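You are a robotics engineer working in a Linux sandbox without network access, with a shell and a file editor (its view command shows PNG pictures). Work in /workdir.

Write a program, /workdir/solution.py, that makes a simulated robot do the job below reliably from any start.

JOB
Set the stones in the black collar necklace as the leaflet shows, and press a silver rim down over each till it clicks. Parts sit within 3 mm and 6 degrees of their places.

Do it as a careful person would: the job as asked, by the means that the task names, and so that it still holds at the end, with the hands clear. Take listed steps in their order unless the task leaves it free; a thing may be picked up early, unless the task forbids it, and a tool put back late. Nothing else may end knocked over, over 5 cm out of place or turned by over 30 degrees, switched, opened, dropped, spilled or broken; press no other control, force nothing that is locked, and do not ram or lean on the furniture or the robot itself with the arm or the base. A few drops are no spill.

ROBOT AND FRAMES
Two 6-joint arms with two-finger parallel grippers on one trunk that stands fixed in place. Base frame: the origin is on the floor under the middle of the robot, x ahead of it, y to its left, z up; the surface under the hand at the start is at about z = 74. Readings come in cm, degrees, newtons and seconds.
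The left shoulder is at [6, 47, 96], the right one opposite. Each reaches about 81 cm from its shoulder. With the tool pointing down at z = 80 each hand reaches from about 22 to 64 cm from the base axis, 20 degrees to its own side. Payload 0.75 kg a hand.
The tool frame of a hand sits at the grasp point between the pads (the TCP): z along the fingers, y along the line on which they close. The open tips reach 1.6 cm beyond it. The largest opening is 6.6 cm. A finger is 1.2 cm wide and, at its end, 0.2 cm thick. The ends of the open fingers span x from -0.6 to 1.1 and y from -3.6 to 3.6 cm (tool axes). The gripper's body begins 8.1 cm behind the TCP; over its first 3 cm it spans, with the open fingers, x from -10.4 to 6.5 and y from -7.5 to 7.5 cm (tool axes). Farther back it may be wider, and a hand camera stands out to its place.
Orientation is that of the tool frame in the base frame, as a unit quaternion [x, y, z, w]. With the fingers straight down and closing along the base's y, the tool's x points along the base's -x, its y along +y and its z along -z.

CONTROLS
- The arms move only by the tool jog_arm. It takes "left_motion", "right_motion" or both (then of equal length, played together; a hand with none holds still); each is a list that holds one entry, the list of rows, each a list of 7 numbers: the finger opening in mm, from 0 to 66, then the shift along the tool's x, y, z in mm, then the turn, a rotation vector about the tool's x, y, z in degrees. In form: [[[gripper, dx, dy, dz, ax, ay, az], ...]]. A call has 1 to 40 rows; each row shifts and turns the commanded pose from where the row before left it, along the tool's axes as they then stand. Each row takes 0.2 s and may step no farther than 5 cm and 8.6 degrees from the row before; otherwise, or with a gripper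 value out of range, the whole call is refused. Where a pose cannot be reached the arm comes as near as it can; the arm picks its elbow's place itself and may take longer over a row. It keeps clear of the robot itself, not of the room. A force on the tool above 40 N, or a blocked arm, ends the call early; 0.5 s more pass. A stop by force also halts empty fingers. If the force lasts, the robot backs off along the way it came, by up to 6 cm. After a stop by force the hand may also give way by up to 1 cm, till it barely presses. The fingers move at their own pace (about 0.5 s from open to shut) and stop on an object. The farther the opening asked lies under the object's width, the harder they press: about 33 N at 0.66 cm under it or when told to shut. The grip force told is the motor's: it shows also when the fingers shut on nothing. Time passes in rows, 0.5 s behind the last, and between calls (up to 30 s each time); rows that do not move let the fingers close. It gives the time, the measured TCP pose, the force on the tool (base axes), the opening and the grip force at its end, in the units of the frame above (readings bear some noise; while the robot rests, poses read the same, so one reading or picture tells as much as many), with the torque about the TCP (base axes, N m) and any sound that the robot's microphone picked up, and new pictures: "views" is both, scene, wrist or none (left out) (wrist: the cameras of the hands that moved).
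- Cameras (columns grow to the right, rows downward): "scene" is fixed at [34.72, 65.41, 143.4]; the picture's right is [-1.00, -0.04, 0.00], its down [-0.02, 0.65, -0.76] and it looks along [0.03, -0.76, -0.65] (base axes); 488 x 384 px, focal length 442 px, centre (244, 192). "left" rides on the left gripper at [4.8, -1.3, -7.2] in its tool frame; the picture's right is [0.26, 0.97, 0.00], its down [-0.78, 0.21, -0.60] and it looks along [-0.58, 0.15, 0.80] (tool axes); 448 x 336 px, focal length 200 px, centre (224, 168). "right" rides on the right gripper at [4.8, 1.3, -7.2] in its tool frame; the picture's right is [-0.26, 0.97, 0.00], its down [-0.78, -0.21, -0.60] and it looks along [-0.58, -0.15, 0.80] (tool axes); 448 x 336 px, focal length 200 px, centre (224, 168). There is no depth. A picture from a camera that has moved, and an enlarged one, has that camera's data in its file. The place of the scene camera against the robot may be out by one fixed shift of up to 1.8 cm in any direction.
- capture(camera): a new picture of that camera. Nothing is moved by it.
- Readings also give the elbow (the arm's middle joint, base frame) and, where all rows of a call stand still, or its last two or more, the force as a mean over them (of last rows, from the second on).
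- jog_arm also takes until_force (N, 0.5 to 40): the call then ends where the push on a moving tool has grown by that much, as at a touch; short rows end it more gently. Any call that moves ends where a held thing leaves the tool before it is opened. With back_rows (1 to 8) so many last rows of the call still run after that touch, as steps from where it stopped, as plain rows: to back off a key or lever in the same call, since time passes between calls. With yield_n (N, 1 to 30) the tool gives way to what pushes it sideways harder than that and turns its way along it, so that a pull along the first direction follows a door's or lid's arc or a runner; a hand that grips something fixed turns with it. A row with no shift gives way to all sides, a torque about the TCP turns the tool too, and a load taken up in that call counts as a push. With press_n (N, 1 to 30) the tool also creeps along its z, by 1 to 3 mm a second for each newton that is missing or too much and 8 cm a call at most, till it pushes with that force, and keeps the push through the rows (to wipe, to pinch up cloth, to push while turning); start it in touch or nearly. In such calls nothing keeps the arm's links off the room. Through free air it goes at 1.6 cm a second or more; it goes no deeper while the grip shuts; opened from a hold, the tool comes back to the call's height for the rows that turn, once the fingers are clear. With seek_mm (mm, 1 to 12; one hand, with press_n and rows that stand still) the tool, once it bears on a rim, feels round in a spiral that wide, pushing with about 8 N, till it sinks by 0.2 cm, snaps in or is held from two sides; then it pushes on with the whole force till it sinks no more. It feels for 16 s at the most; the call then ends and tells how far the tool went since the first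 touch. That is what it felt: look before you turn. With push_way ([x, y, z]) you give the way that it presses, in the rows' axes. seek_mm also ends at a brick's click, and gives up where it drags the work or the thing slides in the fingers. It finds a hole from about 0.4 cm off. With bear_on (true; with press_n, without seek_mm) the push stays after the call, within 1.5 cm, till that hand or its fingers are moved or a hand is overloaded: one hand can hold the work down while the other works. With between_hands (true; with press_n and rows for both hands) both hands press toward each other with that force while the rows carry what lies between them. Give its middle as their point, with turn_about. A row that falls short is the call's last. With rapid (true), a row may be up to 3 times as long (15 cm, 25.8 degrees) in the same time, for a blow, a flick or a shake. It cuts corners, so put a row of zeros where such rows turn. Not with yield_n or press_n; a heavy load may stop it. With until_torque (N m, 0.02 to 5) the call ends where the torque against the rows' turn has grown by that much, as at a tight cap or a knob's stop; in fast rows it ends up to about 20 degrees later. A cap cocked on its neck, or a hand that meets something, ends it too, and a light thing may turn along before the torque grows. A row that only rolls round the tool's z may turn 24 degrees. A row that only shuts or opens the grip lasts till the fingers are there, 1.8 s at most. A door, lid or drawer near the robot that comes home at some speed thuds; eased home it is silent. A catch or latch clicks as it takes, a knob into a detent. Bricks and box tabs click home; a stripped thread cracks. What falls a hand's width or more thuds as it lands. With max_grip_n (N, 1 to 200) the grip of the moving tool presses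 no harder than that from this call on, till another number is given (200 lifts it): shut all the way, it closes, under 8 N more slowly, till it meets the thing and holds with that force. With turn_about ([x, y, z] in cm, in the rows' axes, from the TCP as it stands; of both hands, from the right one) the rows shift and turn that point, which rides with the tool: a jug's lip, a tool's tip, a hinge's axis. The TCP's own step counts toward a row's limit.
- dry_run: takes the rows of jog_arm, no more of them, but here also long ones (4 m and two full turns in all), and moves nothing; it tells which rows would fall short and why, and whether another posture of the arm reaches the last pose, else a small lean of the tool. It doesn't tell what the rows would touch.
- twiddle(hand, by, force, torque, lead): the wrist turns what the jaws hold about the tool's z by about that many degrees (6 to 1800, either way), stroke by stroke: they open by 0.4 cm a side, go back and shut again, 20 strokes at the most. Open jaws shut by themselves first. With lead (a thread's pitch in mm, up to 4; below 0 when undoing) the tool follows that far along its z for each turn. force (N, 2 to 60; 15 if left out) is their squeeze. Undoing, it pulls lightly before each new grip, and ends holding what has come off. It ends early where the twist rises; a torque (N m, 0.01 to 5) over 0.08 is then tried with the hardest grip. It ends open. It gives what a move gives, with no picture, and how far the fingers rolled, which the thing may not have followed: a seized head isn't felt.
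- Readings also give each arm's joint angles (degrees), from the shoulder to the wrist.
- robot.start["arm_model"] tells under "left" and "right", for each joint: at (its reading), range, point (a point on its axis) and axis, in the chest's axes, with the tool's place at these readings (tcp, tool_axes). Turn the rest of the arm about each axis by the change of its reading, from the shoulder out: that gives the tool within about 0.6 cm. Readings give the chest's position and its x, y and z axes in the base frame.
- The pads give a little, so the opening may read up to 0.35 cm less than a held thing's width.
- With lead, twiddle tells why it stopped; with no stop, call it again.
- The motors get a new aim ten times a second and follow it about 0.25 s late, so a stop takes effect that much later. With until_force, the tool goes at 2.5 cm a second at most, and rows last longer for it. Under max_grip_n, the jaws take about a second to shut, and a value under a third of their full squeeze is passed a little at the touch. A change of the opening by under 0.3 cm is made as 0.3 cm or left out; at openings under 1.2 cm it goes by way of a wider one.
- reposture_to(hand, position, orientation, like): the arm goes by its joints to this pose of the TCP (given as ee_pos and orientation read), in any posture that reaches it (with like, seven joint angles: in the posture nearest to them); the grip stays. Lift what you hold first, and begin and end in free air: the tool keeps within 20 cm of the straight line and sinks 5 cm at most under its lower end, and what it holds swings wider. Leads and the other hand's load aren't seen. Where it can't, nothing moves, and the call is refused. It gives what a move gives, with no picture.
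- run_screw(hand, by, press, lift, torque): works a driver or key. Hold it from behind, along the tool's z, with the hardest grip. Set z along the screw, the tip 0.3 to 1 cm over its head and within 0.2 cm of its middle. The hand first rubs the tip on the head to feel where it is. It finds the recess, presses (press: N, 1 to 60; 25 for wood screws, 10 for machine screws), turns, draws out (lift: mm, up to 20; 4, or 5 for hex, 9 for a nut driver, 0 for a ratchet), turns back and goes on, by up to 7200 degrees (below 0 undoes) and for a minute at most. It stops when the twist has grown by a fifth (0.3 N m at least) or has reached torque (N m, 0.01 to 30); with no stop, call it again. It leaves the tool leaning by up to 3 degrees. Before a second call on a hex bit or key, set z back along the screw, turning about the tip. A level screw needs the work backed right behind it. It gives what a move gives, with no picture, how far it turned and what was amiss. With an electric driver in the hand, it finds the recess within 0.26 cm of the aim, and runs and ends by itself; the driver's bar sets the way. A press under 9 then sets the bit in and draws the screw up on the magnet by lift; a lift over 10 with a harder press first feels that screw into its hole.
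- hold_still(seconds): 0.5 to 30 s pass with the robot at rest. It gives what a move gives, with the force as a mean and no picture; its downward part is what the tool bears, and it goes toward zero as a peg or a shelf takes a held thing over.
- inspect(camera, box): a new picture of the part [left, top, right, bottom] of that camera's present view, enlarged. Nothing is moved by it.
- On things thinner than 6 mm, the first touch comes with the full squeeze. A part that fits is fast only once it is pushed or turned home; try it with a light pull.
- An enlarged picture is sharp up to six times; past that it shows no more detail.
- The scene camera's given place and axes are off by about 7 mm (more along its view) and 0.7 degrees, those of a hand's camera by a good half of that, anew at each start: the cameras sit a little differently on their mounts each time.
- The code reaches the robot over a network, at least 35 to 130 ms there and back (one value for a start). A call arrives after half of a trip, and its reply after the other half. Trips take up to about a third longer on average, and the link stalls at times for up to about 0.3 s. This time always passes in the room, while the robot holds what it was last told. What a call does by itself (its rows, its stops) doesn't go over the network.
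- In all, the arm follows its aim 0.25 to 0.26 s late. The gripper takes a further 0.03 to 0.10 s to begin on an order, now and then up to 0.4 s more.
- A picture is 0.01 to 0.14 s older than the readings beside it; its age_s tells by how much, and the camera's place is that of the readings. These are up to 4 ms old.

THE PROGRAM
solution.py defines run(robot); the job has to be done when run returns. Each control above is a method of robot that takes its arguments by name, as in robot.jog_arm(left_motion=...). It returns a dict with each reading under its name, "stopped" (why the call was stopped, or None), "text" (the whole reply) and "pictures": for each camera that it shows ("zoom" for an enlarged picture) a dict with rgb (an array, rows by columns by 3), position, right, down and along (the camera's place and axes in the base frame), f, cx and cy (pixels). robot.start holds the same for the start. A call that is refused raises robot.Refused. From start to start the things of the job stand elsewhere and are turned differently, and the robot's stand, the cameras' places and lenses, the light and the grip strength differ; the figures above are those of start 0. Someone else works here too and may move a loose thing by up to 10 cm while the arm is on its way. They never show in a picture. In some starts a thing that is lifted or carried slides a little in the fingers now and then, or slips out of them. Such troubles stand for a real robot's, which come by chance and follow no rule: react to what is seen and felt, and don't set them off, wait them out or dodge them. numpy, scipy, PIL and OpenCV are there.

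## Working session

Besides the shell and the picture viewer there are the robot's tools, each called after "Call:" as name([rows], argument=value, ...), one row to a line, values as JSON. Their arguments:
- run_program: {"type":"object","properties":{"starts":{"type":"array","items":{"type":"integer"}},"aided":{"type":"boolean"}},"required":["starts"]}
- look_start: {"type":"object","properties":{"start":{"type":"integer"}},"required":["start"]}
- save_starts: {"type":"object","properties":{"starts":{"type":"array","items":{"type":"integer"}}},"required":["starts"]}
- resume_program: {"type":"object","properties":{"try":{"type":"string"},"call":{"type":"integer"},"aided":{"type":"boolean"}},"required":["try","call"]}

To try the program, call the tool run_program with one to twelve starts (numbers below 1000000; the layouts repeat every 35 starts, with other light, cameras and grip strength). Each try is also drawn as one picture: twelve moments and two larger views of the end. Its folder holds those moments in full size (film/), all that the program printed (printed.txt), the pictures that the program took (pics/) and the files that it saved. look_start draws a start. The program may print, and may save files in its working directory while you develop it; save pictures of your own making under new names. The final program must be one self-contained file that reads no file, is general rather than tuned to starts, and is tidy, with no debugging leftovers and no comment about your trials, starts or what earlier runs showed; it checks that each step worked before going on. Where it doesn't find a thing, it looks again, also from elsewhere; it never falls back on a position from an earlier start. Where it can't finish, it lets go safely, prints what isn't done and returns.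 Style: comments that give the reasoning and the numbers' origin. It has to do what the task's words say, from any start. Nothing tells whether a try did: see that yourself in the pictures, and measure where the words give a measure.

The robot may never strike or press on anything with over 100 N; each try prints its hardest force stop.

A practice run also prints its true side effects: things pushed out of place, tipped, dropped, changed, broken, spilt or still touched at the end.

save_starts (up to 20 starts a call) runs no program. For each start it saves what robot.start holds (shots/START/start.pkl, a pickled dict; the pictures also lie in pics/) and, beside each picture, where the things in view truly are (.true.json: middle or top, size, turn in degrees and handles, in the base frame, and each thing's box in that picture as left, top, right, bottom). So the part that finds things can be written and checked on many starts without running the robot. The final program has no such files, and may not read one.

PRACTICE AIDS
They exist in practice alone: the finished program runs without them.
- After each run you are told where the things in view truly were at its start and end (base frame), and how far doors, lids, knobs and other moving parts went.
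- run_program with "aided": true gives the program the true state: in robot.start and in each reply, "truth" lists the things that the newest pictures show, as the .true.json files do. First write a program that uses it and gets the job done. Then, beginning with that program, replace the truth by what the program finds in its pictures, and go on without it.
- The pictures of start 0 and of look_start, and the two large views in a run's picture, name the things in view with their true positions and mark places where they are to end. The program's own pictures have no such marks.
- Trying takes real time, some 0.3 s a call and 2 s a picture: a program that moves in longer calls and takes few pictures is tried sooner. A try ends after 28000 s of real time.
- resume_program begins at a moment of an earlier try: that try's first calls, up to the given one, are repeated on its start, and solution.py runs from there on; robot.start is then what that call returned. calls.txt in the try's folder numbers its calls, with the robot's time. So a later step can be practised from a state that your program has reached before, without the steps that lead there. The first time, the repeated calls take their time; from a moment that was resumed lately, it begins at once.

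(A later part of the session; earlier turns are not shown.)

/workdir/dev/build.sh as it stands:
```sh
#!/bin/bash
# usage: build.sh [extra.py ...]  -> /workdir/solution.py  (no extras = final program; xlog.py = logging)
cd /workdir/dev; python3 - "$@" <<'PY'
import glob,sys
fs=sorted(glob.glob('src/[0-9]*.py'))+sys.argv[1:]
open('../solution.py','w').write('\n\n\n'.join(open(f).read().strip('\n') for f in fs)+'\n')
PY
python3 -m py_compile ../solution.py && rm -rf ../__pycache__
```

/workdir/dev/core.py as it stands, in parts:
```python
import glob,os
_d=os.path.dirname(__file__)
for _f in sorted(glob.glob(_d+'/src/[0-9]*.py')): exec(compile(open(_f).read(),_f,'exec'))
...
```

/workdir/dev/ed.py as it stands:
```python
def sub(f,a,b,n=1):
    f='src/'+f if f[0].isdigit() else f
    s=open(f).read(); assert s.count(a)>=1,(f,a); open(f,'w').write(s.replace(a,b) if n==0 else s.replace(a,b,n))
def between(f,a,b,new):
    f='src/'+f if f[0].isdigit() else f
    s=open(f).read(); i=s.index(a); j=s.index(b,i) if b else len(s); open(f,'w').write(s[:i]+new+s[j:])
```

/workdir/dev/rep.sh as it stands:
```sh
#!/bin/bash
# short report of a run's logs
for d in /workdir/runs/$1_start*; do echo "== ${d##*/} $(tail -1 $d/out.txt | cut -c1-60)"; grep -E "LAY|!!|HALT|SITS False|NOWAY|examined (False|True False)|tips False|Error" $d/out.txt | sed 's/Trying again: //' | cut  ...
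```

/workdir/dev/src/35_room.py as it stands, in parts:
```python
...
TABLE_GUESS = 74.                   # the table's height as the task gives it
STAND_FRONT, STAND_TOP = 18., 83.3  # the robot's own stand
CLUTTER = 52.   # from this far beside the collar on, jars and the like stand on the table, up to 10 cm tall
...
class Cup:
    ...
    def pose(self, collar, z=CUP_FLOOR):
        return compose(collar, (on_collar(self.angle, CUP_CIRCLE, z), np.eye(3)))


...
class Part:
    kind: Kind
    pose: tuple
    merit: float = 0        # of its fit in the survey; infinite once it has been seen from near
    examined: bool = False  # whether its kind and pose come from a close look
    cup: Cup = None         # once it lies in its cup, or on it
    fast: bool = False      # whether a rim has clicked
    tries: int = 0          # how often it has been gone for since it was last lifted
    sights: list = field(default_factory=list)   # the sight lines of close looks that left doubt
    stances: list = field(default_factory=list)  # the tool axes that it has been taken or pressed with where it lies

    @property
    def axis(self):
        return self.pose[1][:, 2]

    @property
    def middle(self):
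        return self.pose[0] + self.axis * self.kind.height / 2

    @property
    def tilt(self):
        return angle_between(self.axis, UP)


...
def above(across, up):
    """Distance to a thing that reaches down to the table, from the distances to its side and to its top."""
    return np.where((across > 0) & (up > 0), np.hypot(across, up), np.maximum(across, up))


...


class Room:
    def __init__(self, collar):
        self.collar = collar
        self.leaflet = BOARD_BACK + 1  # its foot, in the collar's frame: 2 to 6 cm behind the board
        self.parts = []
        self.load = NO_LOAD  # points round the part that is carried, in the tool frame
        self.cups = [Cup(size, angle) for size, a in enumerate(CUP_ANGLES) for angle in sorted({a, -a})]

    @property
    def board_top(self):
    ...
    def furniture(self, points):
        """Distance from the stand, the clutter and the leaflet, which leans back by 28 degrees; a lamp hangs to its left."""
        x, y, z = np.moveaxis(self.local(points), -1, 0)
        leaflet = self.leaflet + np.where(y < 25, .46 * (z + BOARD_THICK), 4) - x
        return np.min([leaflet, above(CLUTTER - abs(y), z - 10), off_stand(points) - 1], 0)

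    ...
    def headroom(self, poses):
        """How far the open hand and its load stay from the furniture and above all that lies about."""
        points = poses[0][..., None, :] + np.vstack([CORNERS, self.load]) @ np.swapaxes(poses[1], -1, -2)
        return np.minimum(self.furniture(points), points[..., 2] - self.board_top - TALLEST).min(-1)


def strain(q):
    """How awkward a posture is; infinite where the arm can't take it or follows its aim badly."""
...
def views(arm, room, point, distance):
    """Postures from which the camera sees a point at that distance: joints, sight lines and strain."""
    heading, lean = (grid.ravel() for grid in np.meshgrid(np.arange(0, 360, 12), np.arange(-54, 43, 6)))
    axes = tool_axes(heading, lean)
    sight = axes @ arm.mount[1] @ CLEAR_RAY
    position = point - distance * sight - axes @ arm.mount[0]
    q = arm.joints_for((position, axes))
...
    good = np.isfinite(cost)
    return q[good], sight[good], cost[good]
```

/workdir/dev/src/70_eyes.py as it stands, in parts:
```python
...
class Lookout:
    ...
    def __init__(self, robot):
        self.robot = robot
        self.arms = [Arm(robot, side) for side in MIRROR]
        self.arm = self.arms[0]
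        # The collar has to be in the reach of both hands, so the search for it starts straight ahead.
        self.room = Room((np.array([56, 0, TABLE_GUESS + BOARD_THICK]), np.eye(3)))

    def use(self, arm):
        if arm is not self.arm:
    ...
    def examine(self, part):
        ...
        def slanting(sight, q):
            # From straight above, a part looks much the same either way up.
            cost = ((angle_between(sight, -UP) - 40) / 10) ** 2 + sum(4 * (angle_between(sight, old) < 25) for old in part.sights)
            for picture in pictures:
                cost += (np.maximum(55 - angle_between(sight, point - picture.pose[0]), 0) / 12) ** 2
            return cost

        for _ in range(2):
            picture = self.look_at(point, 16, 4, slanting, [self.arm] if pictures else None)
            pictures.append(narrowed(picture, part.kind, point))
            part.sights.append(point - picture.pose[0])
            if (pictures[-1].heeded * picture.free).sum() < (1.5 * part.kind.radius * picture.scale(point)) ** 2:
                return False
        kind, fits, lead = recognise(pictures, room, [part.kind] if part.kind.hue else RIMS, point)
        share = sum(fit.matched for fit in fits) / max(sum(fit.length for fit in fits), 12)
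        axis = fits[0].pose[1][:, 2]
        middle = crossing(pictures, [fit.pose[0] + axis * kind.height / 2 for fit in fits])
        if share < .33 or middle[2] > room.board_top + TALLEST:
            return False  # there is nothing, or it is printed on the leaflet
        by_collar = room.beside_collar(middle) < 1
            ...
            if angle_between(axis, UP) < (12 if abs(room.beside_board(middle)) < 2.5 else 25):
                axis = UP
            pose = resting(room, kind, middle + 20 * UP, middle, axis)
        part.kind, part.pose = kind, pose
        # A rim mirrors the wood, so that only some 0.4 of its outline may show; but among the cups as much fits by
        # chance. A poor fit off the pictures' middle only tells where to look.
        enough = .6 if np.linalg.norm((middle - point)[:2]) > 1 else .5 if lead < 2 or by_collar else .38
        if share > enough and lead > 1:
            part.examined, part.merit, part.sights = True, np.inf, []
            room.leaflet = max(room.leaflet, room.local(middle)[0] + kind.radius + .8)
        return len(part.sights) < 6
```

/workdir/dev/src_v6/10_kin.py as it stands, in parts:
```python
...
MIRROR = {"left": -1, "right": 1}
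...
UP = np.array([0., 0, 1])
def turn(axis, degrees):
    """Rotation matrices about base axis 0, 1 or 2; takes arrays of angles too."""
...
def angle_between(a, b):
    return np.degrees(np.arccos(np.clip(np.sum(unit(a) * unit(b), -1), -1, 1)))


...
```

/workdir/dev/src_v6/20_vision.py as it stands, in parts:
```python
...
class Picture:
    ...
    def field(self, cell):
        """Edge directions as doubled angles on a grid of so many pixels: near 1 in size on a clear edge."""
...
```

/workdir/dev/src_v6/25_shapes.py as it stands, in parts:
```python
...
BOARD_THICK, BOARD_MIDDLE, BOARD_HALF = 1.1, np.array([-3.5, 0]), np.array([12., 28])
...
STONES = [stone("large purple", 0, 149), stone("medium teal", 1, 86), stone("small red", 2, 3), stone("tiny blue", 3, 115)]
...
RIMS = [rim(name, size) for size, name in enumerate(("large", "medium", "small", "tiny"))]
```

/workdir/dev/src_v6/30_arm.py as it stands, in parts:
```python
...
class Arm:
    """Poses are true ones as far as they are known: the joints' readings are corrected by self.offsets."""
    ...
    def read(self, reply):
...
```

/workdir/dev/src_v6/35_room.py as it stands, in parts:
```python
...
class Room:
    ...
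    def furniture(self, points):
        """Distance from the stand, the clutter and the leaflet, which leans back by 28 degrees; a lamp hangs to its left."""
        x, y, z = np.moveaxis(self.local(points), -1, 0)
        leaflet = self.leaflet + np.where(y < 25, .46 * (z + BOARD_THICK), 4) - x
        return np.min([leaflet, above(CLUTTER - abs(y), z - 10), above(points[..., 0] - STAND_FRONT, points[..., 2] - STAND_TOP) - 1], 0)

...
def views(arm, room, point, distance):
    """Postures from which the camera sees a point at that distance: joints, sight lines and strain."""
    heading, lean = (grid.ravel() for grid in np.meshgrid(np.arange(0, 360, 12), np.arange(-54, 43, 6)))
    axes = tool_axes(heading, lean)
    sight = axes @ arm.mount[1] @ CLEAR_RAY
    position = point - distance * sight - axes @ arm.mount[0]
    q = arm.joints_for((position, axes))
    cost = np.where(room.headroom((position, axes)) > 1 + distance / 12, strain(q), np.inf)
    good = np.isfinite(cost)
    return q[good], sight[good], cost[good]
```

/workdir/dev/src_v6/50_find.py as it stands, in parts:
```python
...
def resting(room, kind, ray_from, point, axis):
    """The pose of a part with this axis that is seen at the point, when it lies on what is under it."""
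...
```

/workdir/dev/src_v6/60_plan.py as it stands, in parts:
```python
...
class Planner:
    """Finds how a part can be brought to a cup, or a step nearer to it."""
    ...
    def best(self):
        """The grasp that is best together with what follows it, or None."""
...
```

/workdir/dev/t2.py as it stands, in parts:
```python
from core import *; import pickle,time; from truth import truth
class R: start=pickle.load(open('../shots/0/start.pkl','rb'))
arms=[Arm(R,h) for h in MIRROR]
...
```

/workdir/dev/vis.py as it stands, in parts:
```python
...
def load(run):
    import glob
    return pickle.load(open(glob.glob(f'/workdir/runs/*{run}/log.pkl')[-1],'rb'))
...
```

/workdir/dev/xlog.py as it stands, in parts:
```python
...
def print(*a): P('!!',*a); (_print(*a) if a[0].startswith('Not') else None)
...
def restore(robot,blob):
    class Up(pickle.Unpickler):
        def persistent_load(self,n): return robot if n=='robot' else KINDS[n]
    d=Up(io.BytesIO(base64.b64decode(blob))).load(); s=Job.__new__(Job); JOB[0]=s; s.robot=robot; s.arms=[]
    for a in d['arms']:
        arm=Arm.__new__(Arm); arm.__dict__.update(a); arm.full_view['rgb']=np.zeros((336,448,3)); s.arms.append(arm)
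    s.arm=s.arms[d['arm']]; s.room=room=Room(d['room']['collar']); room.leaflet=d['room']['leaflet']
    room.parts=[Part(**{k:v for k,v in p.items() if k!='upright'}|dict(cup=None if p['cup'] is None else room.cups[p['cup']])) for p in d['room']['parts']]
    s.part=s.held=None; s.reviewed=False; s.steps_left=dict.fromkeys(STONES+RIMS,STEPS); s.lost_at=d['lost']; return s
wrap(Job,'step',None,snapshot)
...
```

```bash
cd /workdir; sed -n '/^ 6[0-9][0-9] /p' runs/039_start100/out.txt | cut -c1-250 | sed -n 1,70p; ls runs | tail -5
```

```text
 602    over #130 0.74/21.4 0.75/21.4 0.06 2 collar 0.81/34.1 [0.07 0.29 4.25]
 603    over #131 0.71/21.5 0.77/21.2 0.09 1 collar 0.80/42.1 [-0.05  0.05  1.98]
 605    over #132 0.73/21.4 0.74/21.2 0.07 1 collar 0.81/48.8 [ 0.08 -0.05  0.66]
 607    over #133 0.72/21.2 0.75/21.5 0.10 2 collar 0.76/49.2 [ 0.07 -0.15  0.84]
 608    over #134 0.71/21.3 0.77/21.4 0.10 3 collar 0.76/46.4 [0.12 0.   0.96]
 609    over #135 0.73/21.4 0.78/21.0 0.10 1 collar 0.81/46.5 [0.1  0.04 0.87]
 610    over #136 0.74/21.2 0.74/21.1 0.06 2 collar 0.79/49.5 [-0.1  -0.09  0.7 ]
 611    over #137 0.73/21.4 0.79/21.5 0.11 3 collar 0.81/47.1 [-0.01  0.14  0.86]
 613    over #138 0.73/21.3 0.78/21.2 0.10 1 collar 0.79/49.9 [-0.15 -0.06  0.62]
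 614    over #139 0.76/21.3 0.81/21.5 0.12 3 collar 0.74/43.9 [0.17 0.24 0.93]
 615    over #140 0.74/21.4 0.77/21.5 0.12 3 collar 0.76/44.4 [0.15 0.09 1.15]
 617    over #141 0.73/21.3 0.74/21.2 0.05 2 collar 0.74/48.5 [ 0.09 -0.12  0.86]
 630   press grip False 3:z-0.00,xy0.01,F4/4 7:z0.01,xy0.09,F23/7 3:z0.02,xy0.10,F2/3 <medium [55.1, 1.4, 76.1] T0>
 630    collar 0.80/44.0 [ 0.05 -0.09  0.02]
 630   refit sits #142 0.77/23.6 [0.06 0.02 0.26] 2.2
 630   SITS True medium rim <medium [55.1, 1.4, 76.1] T0>
 630 STEP call 397
 630 PRESS medium rim cup -27 right lean 39 cost 3.6
 632    over #143 collar 0.79/56.5 [-0.02 -0.12  3.38]
 634    over #144 collar 0.77/54.2 [0.22 0.09 2.66]
 636    over #145 collar 0.75/58.0 [-0.12  0.16  1.29]
 638    over #146 collar 0.75/59.8 [-0.04  0.08  1.45]
 644   HALT stopped in row 5 (right hand): the force on the tool passed its limit at 40 N (the reading [-4.3 -4.1  4.4] heard snap [54.68  0.25 77.94]
 649   press tips True 3:z-0.03,xy0.05,F10/6 10:z-0.13,xy0.23,F22/12 <medium [55.0, 1.4, 75.9] T0>
 649    collar 0.75/52.6 [0.04 0.07 0.01]
 649   refit sits #147 0.71/20.4 [ 0.03 -0.04  0.18] 1.4
 649   SITS True medium rim <medium [55.0, 1.4, 75.9] T0>
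 649 STEP call 413
 651    collar 0.86/100.0 [-0.03 -0.1  -0.05]
 651    colour 0.08 tiny blue stone #148
 651    colour 0.05 tiny blue stone #149
 651    colour 0.06 medium teal stone #150
 651    colour 0.11 small red stone #151
 651    colour 0.03 small red stone #152
 651 STEP call 415
 660  identify #153 medium T1 m7.0 | small  T8 m-0.2 | medium T177 m-0.4 0.54/25.9 0.52/25.8
 660   recognised medium rim T1 lead 7.4
 660 examined True True medium rim [30.   0.1 74.5] T0 <medium [29.4, 0.1, 74.4] T0>
 660 PLAN medium rim [30.   0.1 74.5] T0 cup 27 left cost 2.6 slant 27 lean 27 pad [-0.   0.   1.4] open 4.2
 670   refit take #154 0.73/24.3 [-0.   -0.05  0.09] 0.5
 672   refit take #155 0.71/24.0 [-0.    0.03  0.  ] 0.1
 677   took w -0.08 off pad [-0.02  0.    0.04] tipgap 0.30
 680   refit lift #156 0.67/21.0 [-0.03 -0.    0.09] 1.6
 680   lifted #157 0.68/21.0 0.69/21.0 0.02 1 tipgap 0.18
 684    over #158 0.76/21.0 0.77/21.0 0.07 3 collar 0.77/32.8 [0.08 0.04 3.72]
 686    over #159 0.79/21.1 0.80/21.1 0.07 0 collar 0.80/33.9 [-0.17  0.08  2.01]
 688    over #160 0.79/20.9 0.81/21.1 0.11 2 collar 0.78/34.1 [ 0.13 -0.05  0.8 ]
 689    over #161 0.80/20.9 0.81/21.1 0.09 1 collar 0.81/33.9 [ 0.02 -0.01  0.8 ]
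039_start107
039_start108
039_start109
039_start118
039_start127
```

```bash
cd /workdir/dev; python3 - <<'E'
from ed import *
sub('35_room.py','''class Room:
    def __init__''','''def off_stand(points):
    return above(points[..., 0] - STAND_FRONT, points[..., 2] - STAND_TOP)


class Room:
    def __init__''')
sub('35_room.py','''above(CLUTTER - abs(y), z - 10), above(points[..., 0] - STAND_FRONT, points[..., 2] - STAND_TOP) - 1], 0)''','''above(CLUTTER - abs(y), z - 10), off_stand(points) - 1], 0)''')
sub('35_room.py','''    cost = np.where(room.headroom((position, axes)) > 1 + distance / 12, strain(q), np.inf)
''','''    # The stand mustn't hide the point, nor the 2 cm round it.
    in_view = off_stand(point - np.linspace(0, distance, 12)[:, None, None] * sight).min(0) > min(2, off_stand(point) - .1)
    cost = np.where(in_view & (room.headroom((position, axes)) > 1 + distance / 12), strain(q), np.inf)
''')
E
cat > t_stand.py <<'E'
exec(open('core.py').read().replace("os.path.dirname(__file__)","'.'"))
import pickle,time
class R: pass
r=R(); r.start=pickle.load(open('../shots/0/start.pkl','rb'))
arms=[Arm(r,s) for s in MIRROR]
room=Room((np.array([56,0,75.1]),np.eye(3)))
for kind in (STONES[2],RIMS[0]):
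  cup=[c for c in room.cups if c.size==kind.size][0]
  for flip in (0,180):
    print(kind.name,flip)
    for x in (19.8,21,22.5,24,26):
        row=[]
        for y in (-45,-35,-25,-12,0,12,25,35,45):
            axis=turn(1,flip)[:,2]; mid=np.array([x,y,74.5])
            part=Part(kind,resting(room,kind,mid+20*UP,mid,axis)); room.parts=[part]
            v=[views(a,room,part.middle,16) for a in arms]
            n=sum(len(a[0]) for a in v)
            p=Planner(arms,room,part,cup).best()
            row.append('%3d/%5s'%(n,'%.0f'%p.cost if p else '-'))
        print(x,*row,flush=True)
E
time python3 t_stand.py
```

```text
small red stone 0
19.8   6/    -  18/   11  24/   10  25/   10  41/   10  24/   11  23/   10  17/   11   6/    -
21  12/    5  31/    3  43/    3  47/    3  74/    3  47/    4  43/    4  31/    5  12/    6
22.5  30/    4  63/    3  84/    3 103/    3 141/    3 103/    4  85/    4  64/    4  30/    5
24  74/    4 109/    3 140/    3 178/    3 245/    3 179/    4 141/    4 110/    4  76/    4
26 192/    3 227/    3 251/    3 314/    3 461/    3 315/    3 251/    4 227/    4 193/    4
small red stone 180
19.8   6/    -  18/   37  24/   37  25/   36  41/   36  24/   36  23/   37  17/   37   6/    -
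21  12/   35  31/   33  43/   33  47/   32  74/   33  47/   32  43/   33  31/   33  12/   35
22.5  30/   34  63/   33  84/   33 103/   32 141/   32 103/   32  85/   33  64/   33  30/   34
24  74/   34 109/   33 140/   33 178/   32 245/   32 179/   32 141/   33 110/   33  76/   34
26 192/   33 227/   33 251/   33 314/   32 461/   33 315/   32 251/   33 227/   33 193/   33
large rim 0
19.8   6/    -  18/   10  24/   10  25/   10  38/   10  19/   10  18/   10  16/   10   6/    -
21  12/    6  31/    3  43/    3  46/    3  70/    3  40/    3  37/    3  30/    3  12/    6
22.5  29/    4  62/    3  83/    3  99/    3 134/    3  92/    3  76/    3  62/    3  29/    4
24  73/    4 108/    3 138/    3 173/    3 239/    3 168/    3 131/    3 108/    3  74/    4
26 189/    3 221/    3 246/    3 302/    3 448/    3 296/    3 237/    3 217/    3 189/    3
large rim 180
19.8   6/    -  18/   40  24/   39  25/   39  38/   39  19/   39  18/   39  16/   40   6/    -
21  12/   35  31/   33  43/   33  46/   32  70/   32  40/   32  37/   33  30/   33  12/   35
22.5  29/   34  62/   33  83/   32  99/   32 134/   32  92/   32  76/   32  62/   33  29/   34
24  73/   33 108/   33 138/   32 173/   32 239/   32 168/   32 131/   32 108/   33  74/   33
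26 189/   33 221/   33 246/   33 302/   32 448/   32 296/   32 237/   33 217/   33 189/   33
real	1m21.487s
user	1m13.985s
sys	0m7.570s
```

```bash
cd /workdir/dev; python3 - <<'E'
from ed import *
sub('35_room.py','''    sights: list = field(default_factory=list)   # the sight lines of close looks that left doubt
''','''    looks: int = 0          # close looks in a row that left doubt
''')
sub('70_eyes.py','''        self.room = Room((np.array([56, 0, TABLE_GUESS + BOARD_THICK]), np.eye(3)))
''','''        self.room = Room((np.array([56, 0, TABLE_GUESS + BOARD_THICK]), np.eye(3)))
        self.vain_looks = []  # from where to where, for each close look that settled nothing
''')
sub('70_eyes.py','''            cost = ((angle_between(sight, -UP) - 40) / 10) ** 2 + sum(4 * (angle_between(sight, old) < 25) for old in part.sights)
''','''            cost = ((angle_between(sight, -UP) - 40) / 10) ** 2
            for eye, target in self.vain_looks:
                cost += 4 * (np.linalg.norm(target - point) < 3) * (angle_between(sight, target - eye) < 25)
''')
sub('70_eyes.py','''            part.sights.append(point - picture.pose[0])
''','''            self.vain_looks.append((picture.pose[0], point))
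            part.looks += 1
''')
sub('70_eyes.py','''            part.examined, part.merit, part.sights = True, np.inf, []
''','''            part.examined, part.merit, part.looks = True, np.inf, 0
            del self.vain_looks[-2:]
''')
sub('70_eyes.py','len(part.sights) < 6','part.looks < 6')
sub('xlog.py',"if k!='upright'}","if k not in('upright','sights')}")
sub('xlog.py',"s.part=s.held=None;","s.part=s.held=None; s.vain_looks=[];")
E
grep -n "sights" src/*.py; grep -n "STEP call 228" -A6 ../runs/039_start104/out.txt | cut -c1-200; python3 mkres.py 039_start104 228; ./build.sh xlog.py xres.py
```

```text
88: 368 STEP call 228
89- 372 survey [23.87 28.25 74.37] 13 tiblu 45,11 T3 m5; smrim 33,-2 T6 m11; tiblu 48,-11 T4 m6; merim 41,-18 T35 m10; smgre 60,29 T3 m5; tirim 61,-9 T8 m9; smrim 51,-15 T4 m11; merim 56,-21 T126 m2; 
90- 376 examined False False small red stone [23.8 28.3 74.3] T5 <small [23.3, 28.2, 74.6] T0>
91- 376 STEP call 232
92- 381 survey [23.81 28.29 74.33] 13 tiblu 45,11 T3 m5; smrim 33,-2 T6 m11; tiblu 48,-11 T4 m6; merim 41,-18 T35 m10; smgre 60,29 T3 m5; tirim 61,-9 T8 m9; smrim 51,-15 T4 m11; merim 56,-21 T126 m2; 
93- 385 examined False False small red stone [23.8 28.3 74.3] T6 <small [23.3, 28.2, 74.6] T0>
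94- 385 STEP call 236
```

Call:
resume_program(try="039_start104", call=228, aided=true)

```text
start 104: the program ran to its end; ended at 1245 s after 595 calls; force stops 0; side effects: none; picture: runs/041_start104/film.png
truly, at the start (base frame, cm): large purple stone middle [43.6, 35.3, 74.7], turned 63.0 degrees; medium teal stone middle [49.9, -6.8, 75.7], turned 36.0 degrees; medium teal stone middle [52.5, 37.3, 74.6], turned 129.0 degrees; small red stone middle [31.7, 23.5, 74.6], turned -122.0 degrees; small red stone middle [38.6, 25.3, 74.6], turned 42.0 degrees; tiny blue stone middle [47.8, -11.2, 75.6], turned -76.0 degrees; tiny blue stone middle [44.7, 11.2, 75.6], turned -44.0 degrees; large silver rim middle [54.9, -24.0, 75.1], turned 67.0 degrees; medium silver rim middle [60.4, -21.8, 75.5], turned 12.0 degrees; medium silver rim middle [40.9, -17.7, 75.2], turned 77.0 degrees; small silver rim middle [51.2, -14.9, 75.5], turned 6.0 degrees; small silver rim middle [32.9, -2.3, 74.4], turned 123.0 degrees; tiny silver rim middle [60.3, -8.6, 75.5], turned -55.0 degrees; tiny silver rim middle [48.6, -23.8, 75.1], turned 78.0 degrees; medium yellow stone middle [46.0, 23.8, 75.7], turned -90.0 degrees; small green stone middle [59.0, 29.1, 75.7], turned -90.0 degrees
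truly, at the end (base frame, cm): large purple stone middle [49.1, 4.8, 76.2], turned -83.0 degrees; medium teal stone middle [50.1, 1.2, 76.1], turned 55.0 degrees; medium teal stone middle [49.9, 8.4, 76.1], turned 19.0 degrees; small red stone middle [52.3, -1.3, 76.1], turned 13.0 degrees; small red stone middle [51.9, 11.1, 76.1], turned 163.0 degrees; tiny blue stone middle [55.1, -2.6, 76.0], turned -14.0 degrees; tiny blue stone middle [54.5, 12.5, 76.0], turned -147.0 degrees; large silver rim middle [49.1, 4.7, 75.9], turned -126.0 degrees; medium silver rim middle [50.1, 1.2, 75.9], turned 96.0 degrees; medium silver rim middle [49.9, 8.4, 75.9], turned -122.0 degrees; small silver rim middle [52.3, -1.3, 75.9], turned 124.0 degrees; small silver rim middle [51.9, 11.0, 75.9], turned -151.0 degrees; tiny silver rim middle [54.6, 12.5, 75.9], turned -102.0 degrees; tiny silver rim middle [55.1, -2.7, 75.9], turned -157.0 degrees; black collar necklace middle [55.2, 4.9, 75.5], turned -88.0 degrees; collar stone board middle [53.5, 5.0, 74.8], turned -90.0 degrees
```

```bash
cd /workdir/dev; cp -r src src_v7; ./rep.sh 041; ./build.sh xlog.py; tail -3 ../solution.py | cut -c1-100
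```

```text
== 041_start104 1245 END
 505 !! MAKE ROOM large rim [ 54.9 -24.6  75. ] T24
 513 examined True False tiny rim [ 60.2 -22.3  75.3] T0 <medium [60.4, -21.8, 75.5] T0>
 521 examined False False medium rim [ 56.3 -21.4  76.4] T126 
 647   LAY [ 34.   -16.    74.27] tilt 0 lean -40 cost 14.3
1025   LAY [30.    0.   74.27] tilt 0 lean 33 cost 15.5
1169 !! the collar isn't where it was.
    except Abort: P('ABORT'); _print('abort')
    except BaseException: P(traceback.format_exc()); raise
    finally: pickle.dump(LOG,open('log.pkl','wb')); pickle.dump(STATES,open('states.pkl','wb'))
```

```bash
cd /workdir; grep -n "isn't where it was" -B12 -A12 runs/041_start104/out.txt | cut -c1-220
```

```text
347-1137   refit take #183 0.57/18.4 [-0.05 -0.01  0.01] 2.1
348-1142   took w -0.12 off pad [-0.12  0.    0.05] tipgap 0.26
349-1146   refit lift #184 0.55/14.8 [ 0.02  0.04 -0.03] 2.2
350-1146   lifted #185 0.55/14.8 0.55/14.8 0.02 0 tipgap 0.26
351-1150    over #186 0.70/14.7 0.70/14.7 0.03 1 collar 0.65/64.4 [0.25 0.18 3.69]
352-1152    over #187 0.73/14.7 0.73/14.7 0.02 1 collar 0.71/64.8 [ 0.23 -0.11  2.65]
353-1154    over #188 0.73/14.8 0.75/14.9 0.05 1 collar 0.50/65.1 [0.19 0.13 0.81]
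354-1155    over #189 0.70/14.7 0.73/14.7 0.03 2 collar 0.50/64.5 [-0.17 -0.02  0.85]
355-1156    over #190 0.75/14.7 0.75/14.8 0.02 2 collar 0.69/64.8 [ 0.12 -0.02  1.12]
356-1158    over #191 0.71/14.7 0.74/14.7 0.02 2 collar 0.69/61.8 [ 0.03 -0.05  0.83]
357-1169   press grip False 3:z0.00,xy0.01,F4/7 7:z-0.07,xy0.07,F8/10 3:z-0.05,xy0.07,F6/9 <tiny [55.2, -2.7, 76.1] T0>
358-1169    collar 0.40/58.5 [ 0.23 -0.27  0.27]
359:1169 !! Trying again: the collar isn't where it was.
360-1176 STEP call 768
361-1185  identify #192 tiny r T1 m12.0 | tiny r T34 m0.3 | small  T16 m0.0 0.75/19.4 0.67/18.8
362-1185   recognised tiny rim T1 lead 11.7
363-1185 examined True True tiny rim [55.5 -3.1 75.9] T1 <tiny [55.2, -2.7, 76.1] T0>
364-1185 PLAN tiny rim [55.5 -3.1 75.9] T1 cup -73.95 right cost 4.3 slant 36 lean 36 pad [-0.   0.   1.4] open 3.6
365-1191   refit take #193 0.66/18.6 [-0.12 -0.08  0.22] 0.4
366-1193   refit take #194 0.64/18.5 [-0.01  0.   -0.07] 0.3
367-1199   took w -0.12 off pad [-0.12  0.   -0.01] tipgap 0.32
368-1202   refit lift #195 0.63/15.1 [ 0.06 -0.02  0.09] 0.9
369-1202   lifted #196 0.63/15.1 0.61/15.9 0.09 4 tipgap 0.21
370-1204    over #197 0.63/15.1 0.71/15.7 0.12 4 collar 0.61/28.9 [0.15 0.5  3.85]
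371-1205    over #198 0.67/15.0 0.76/15.8 0.13 4 collar 0.73/25.1 [ 0.51 -0.05  3.1 ]
```

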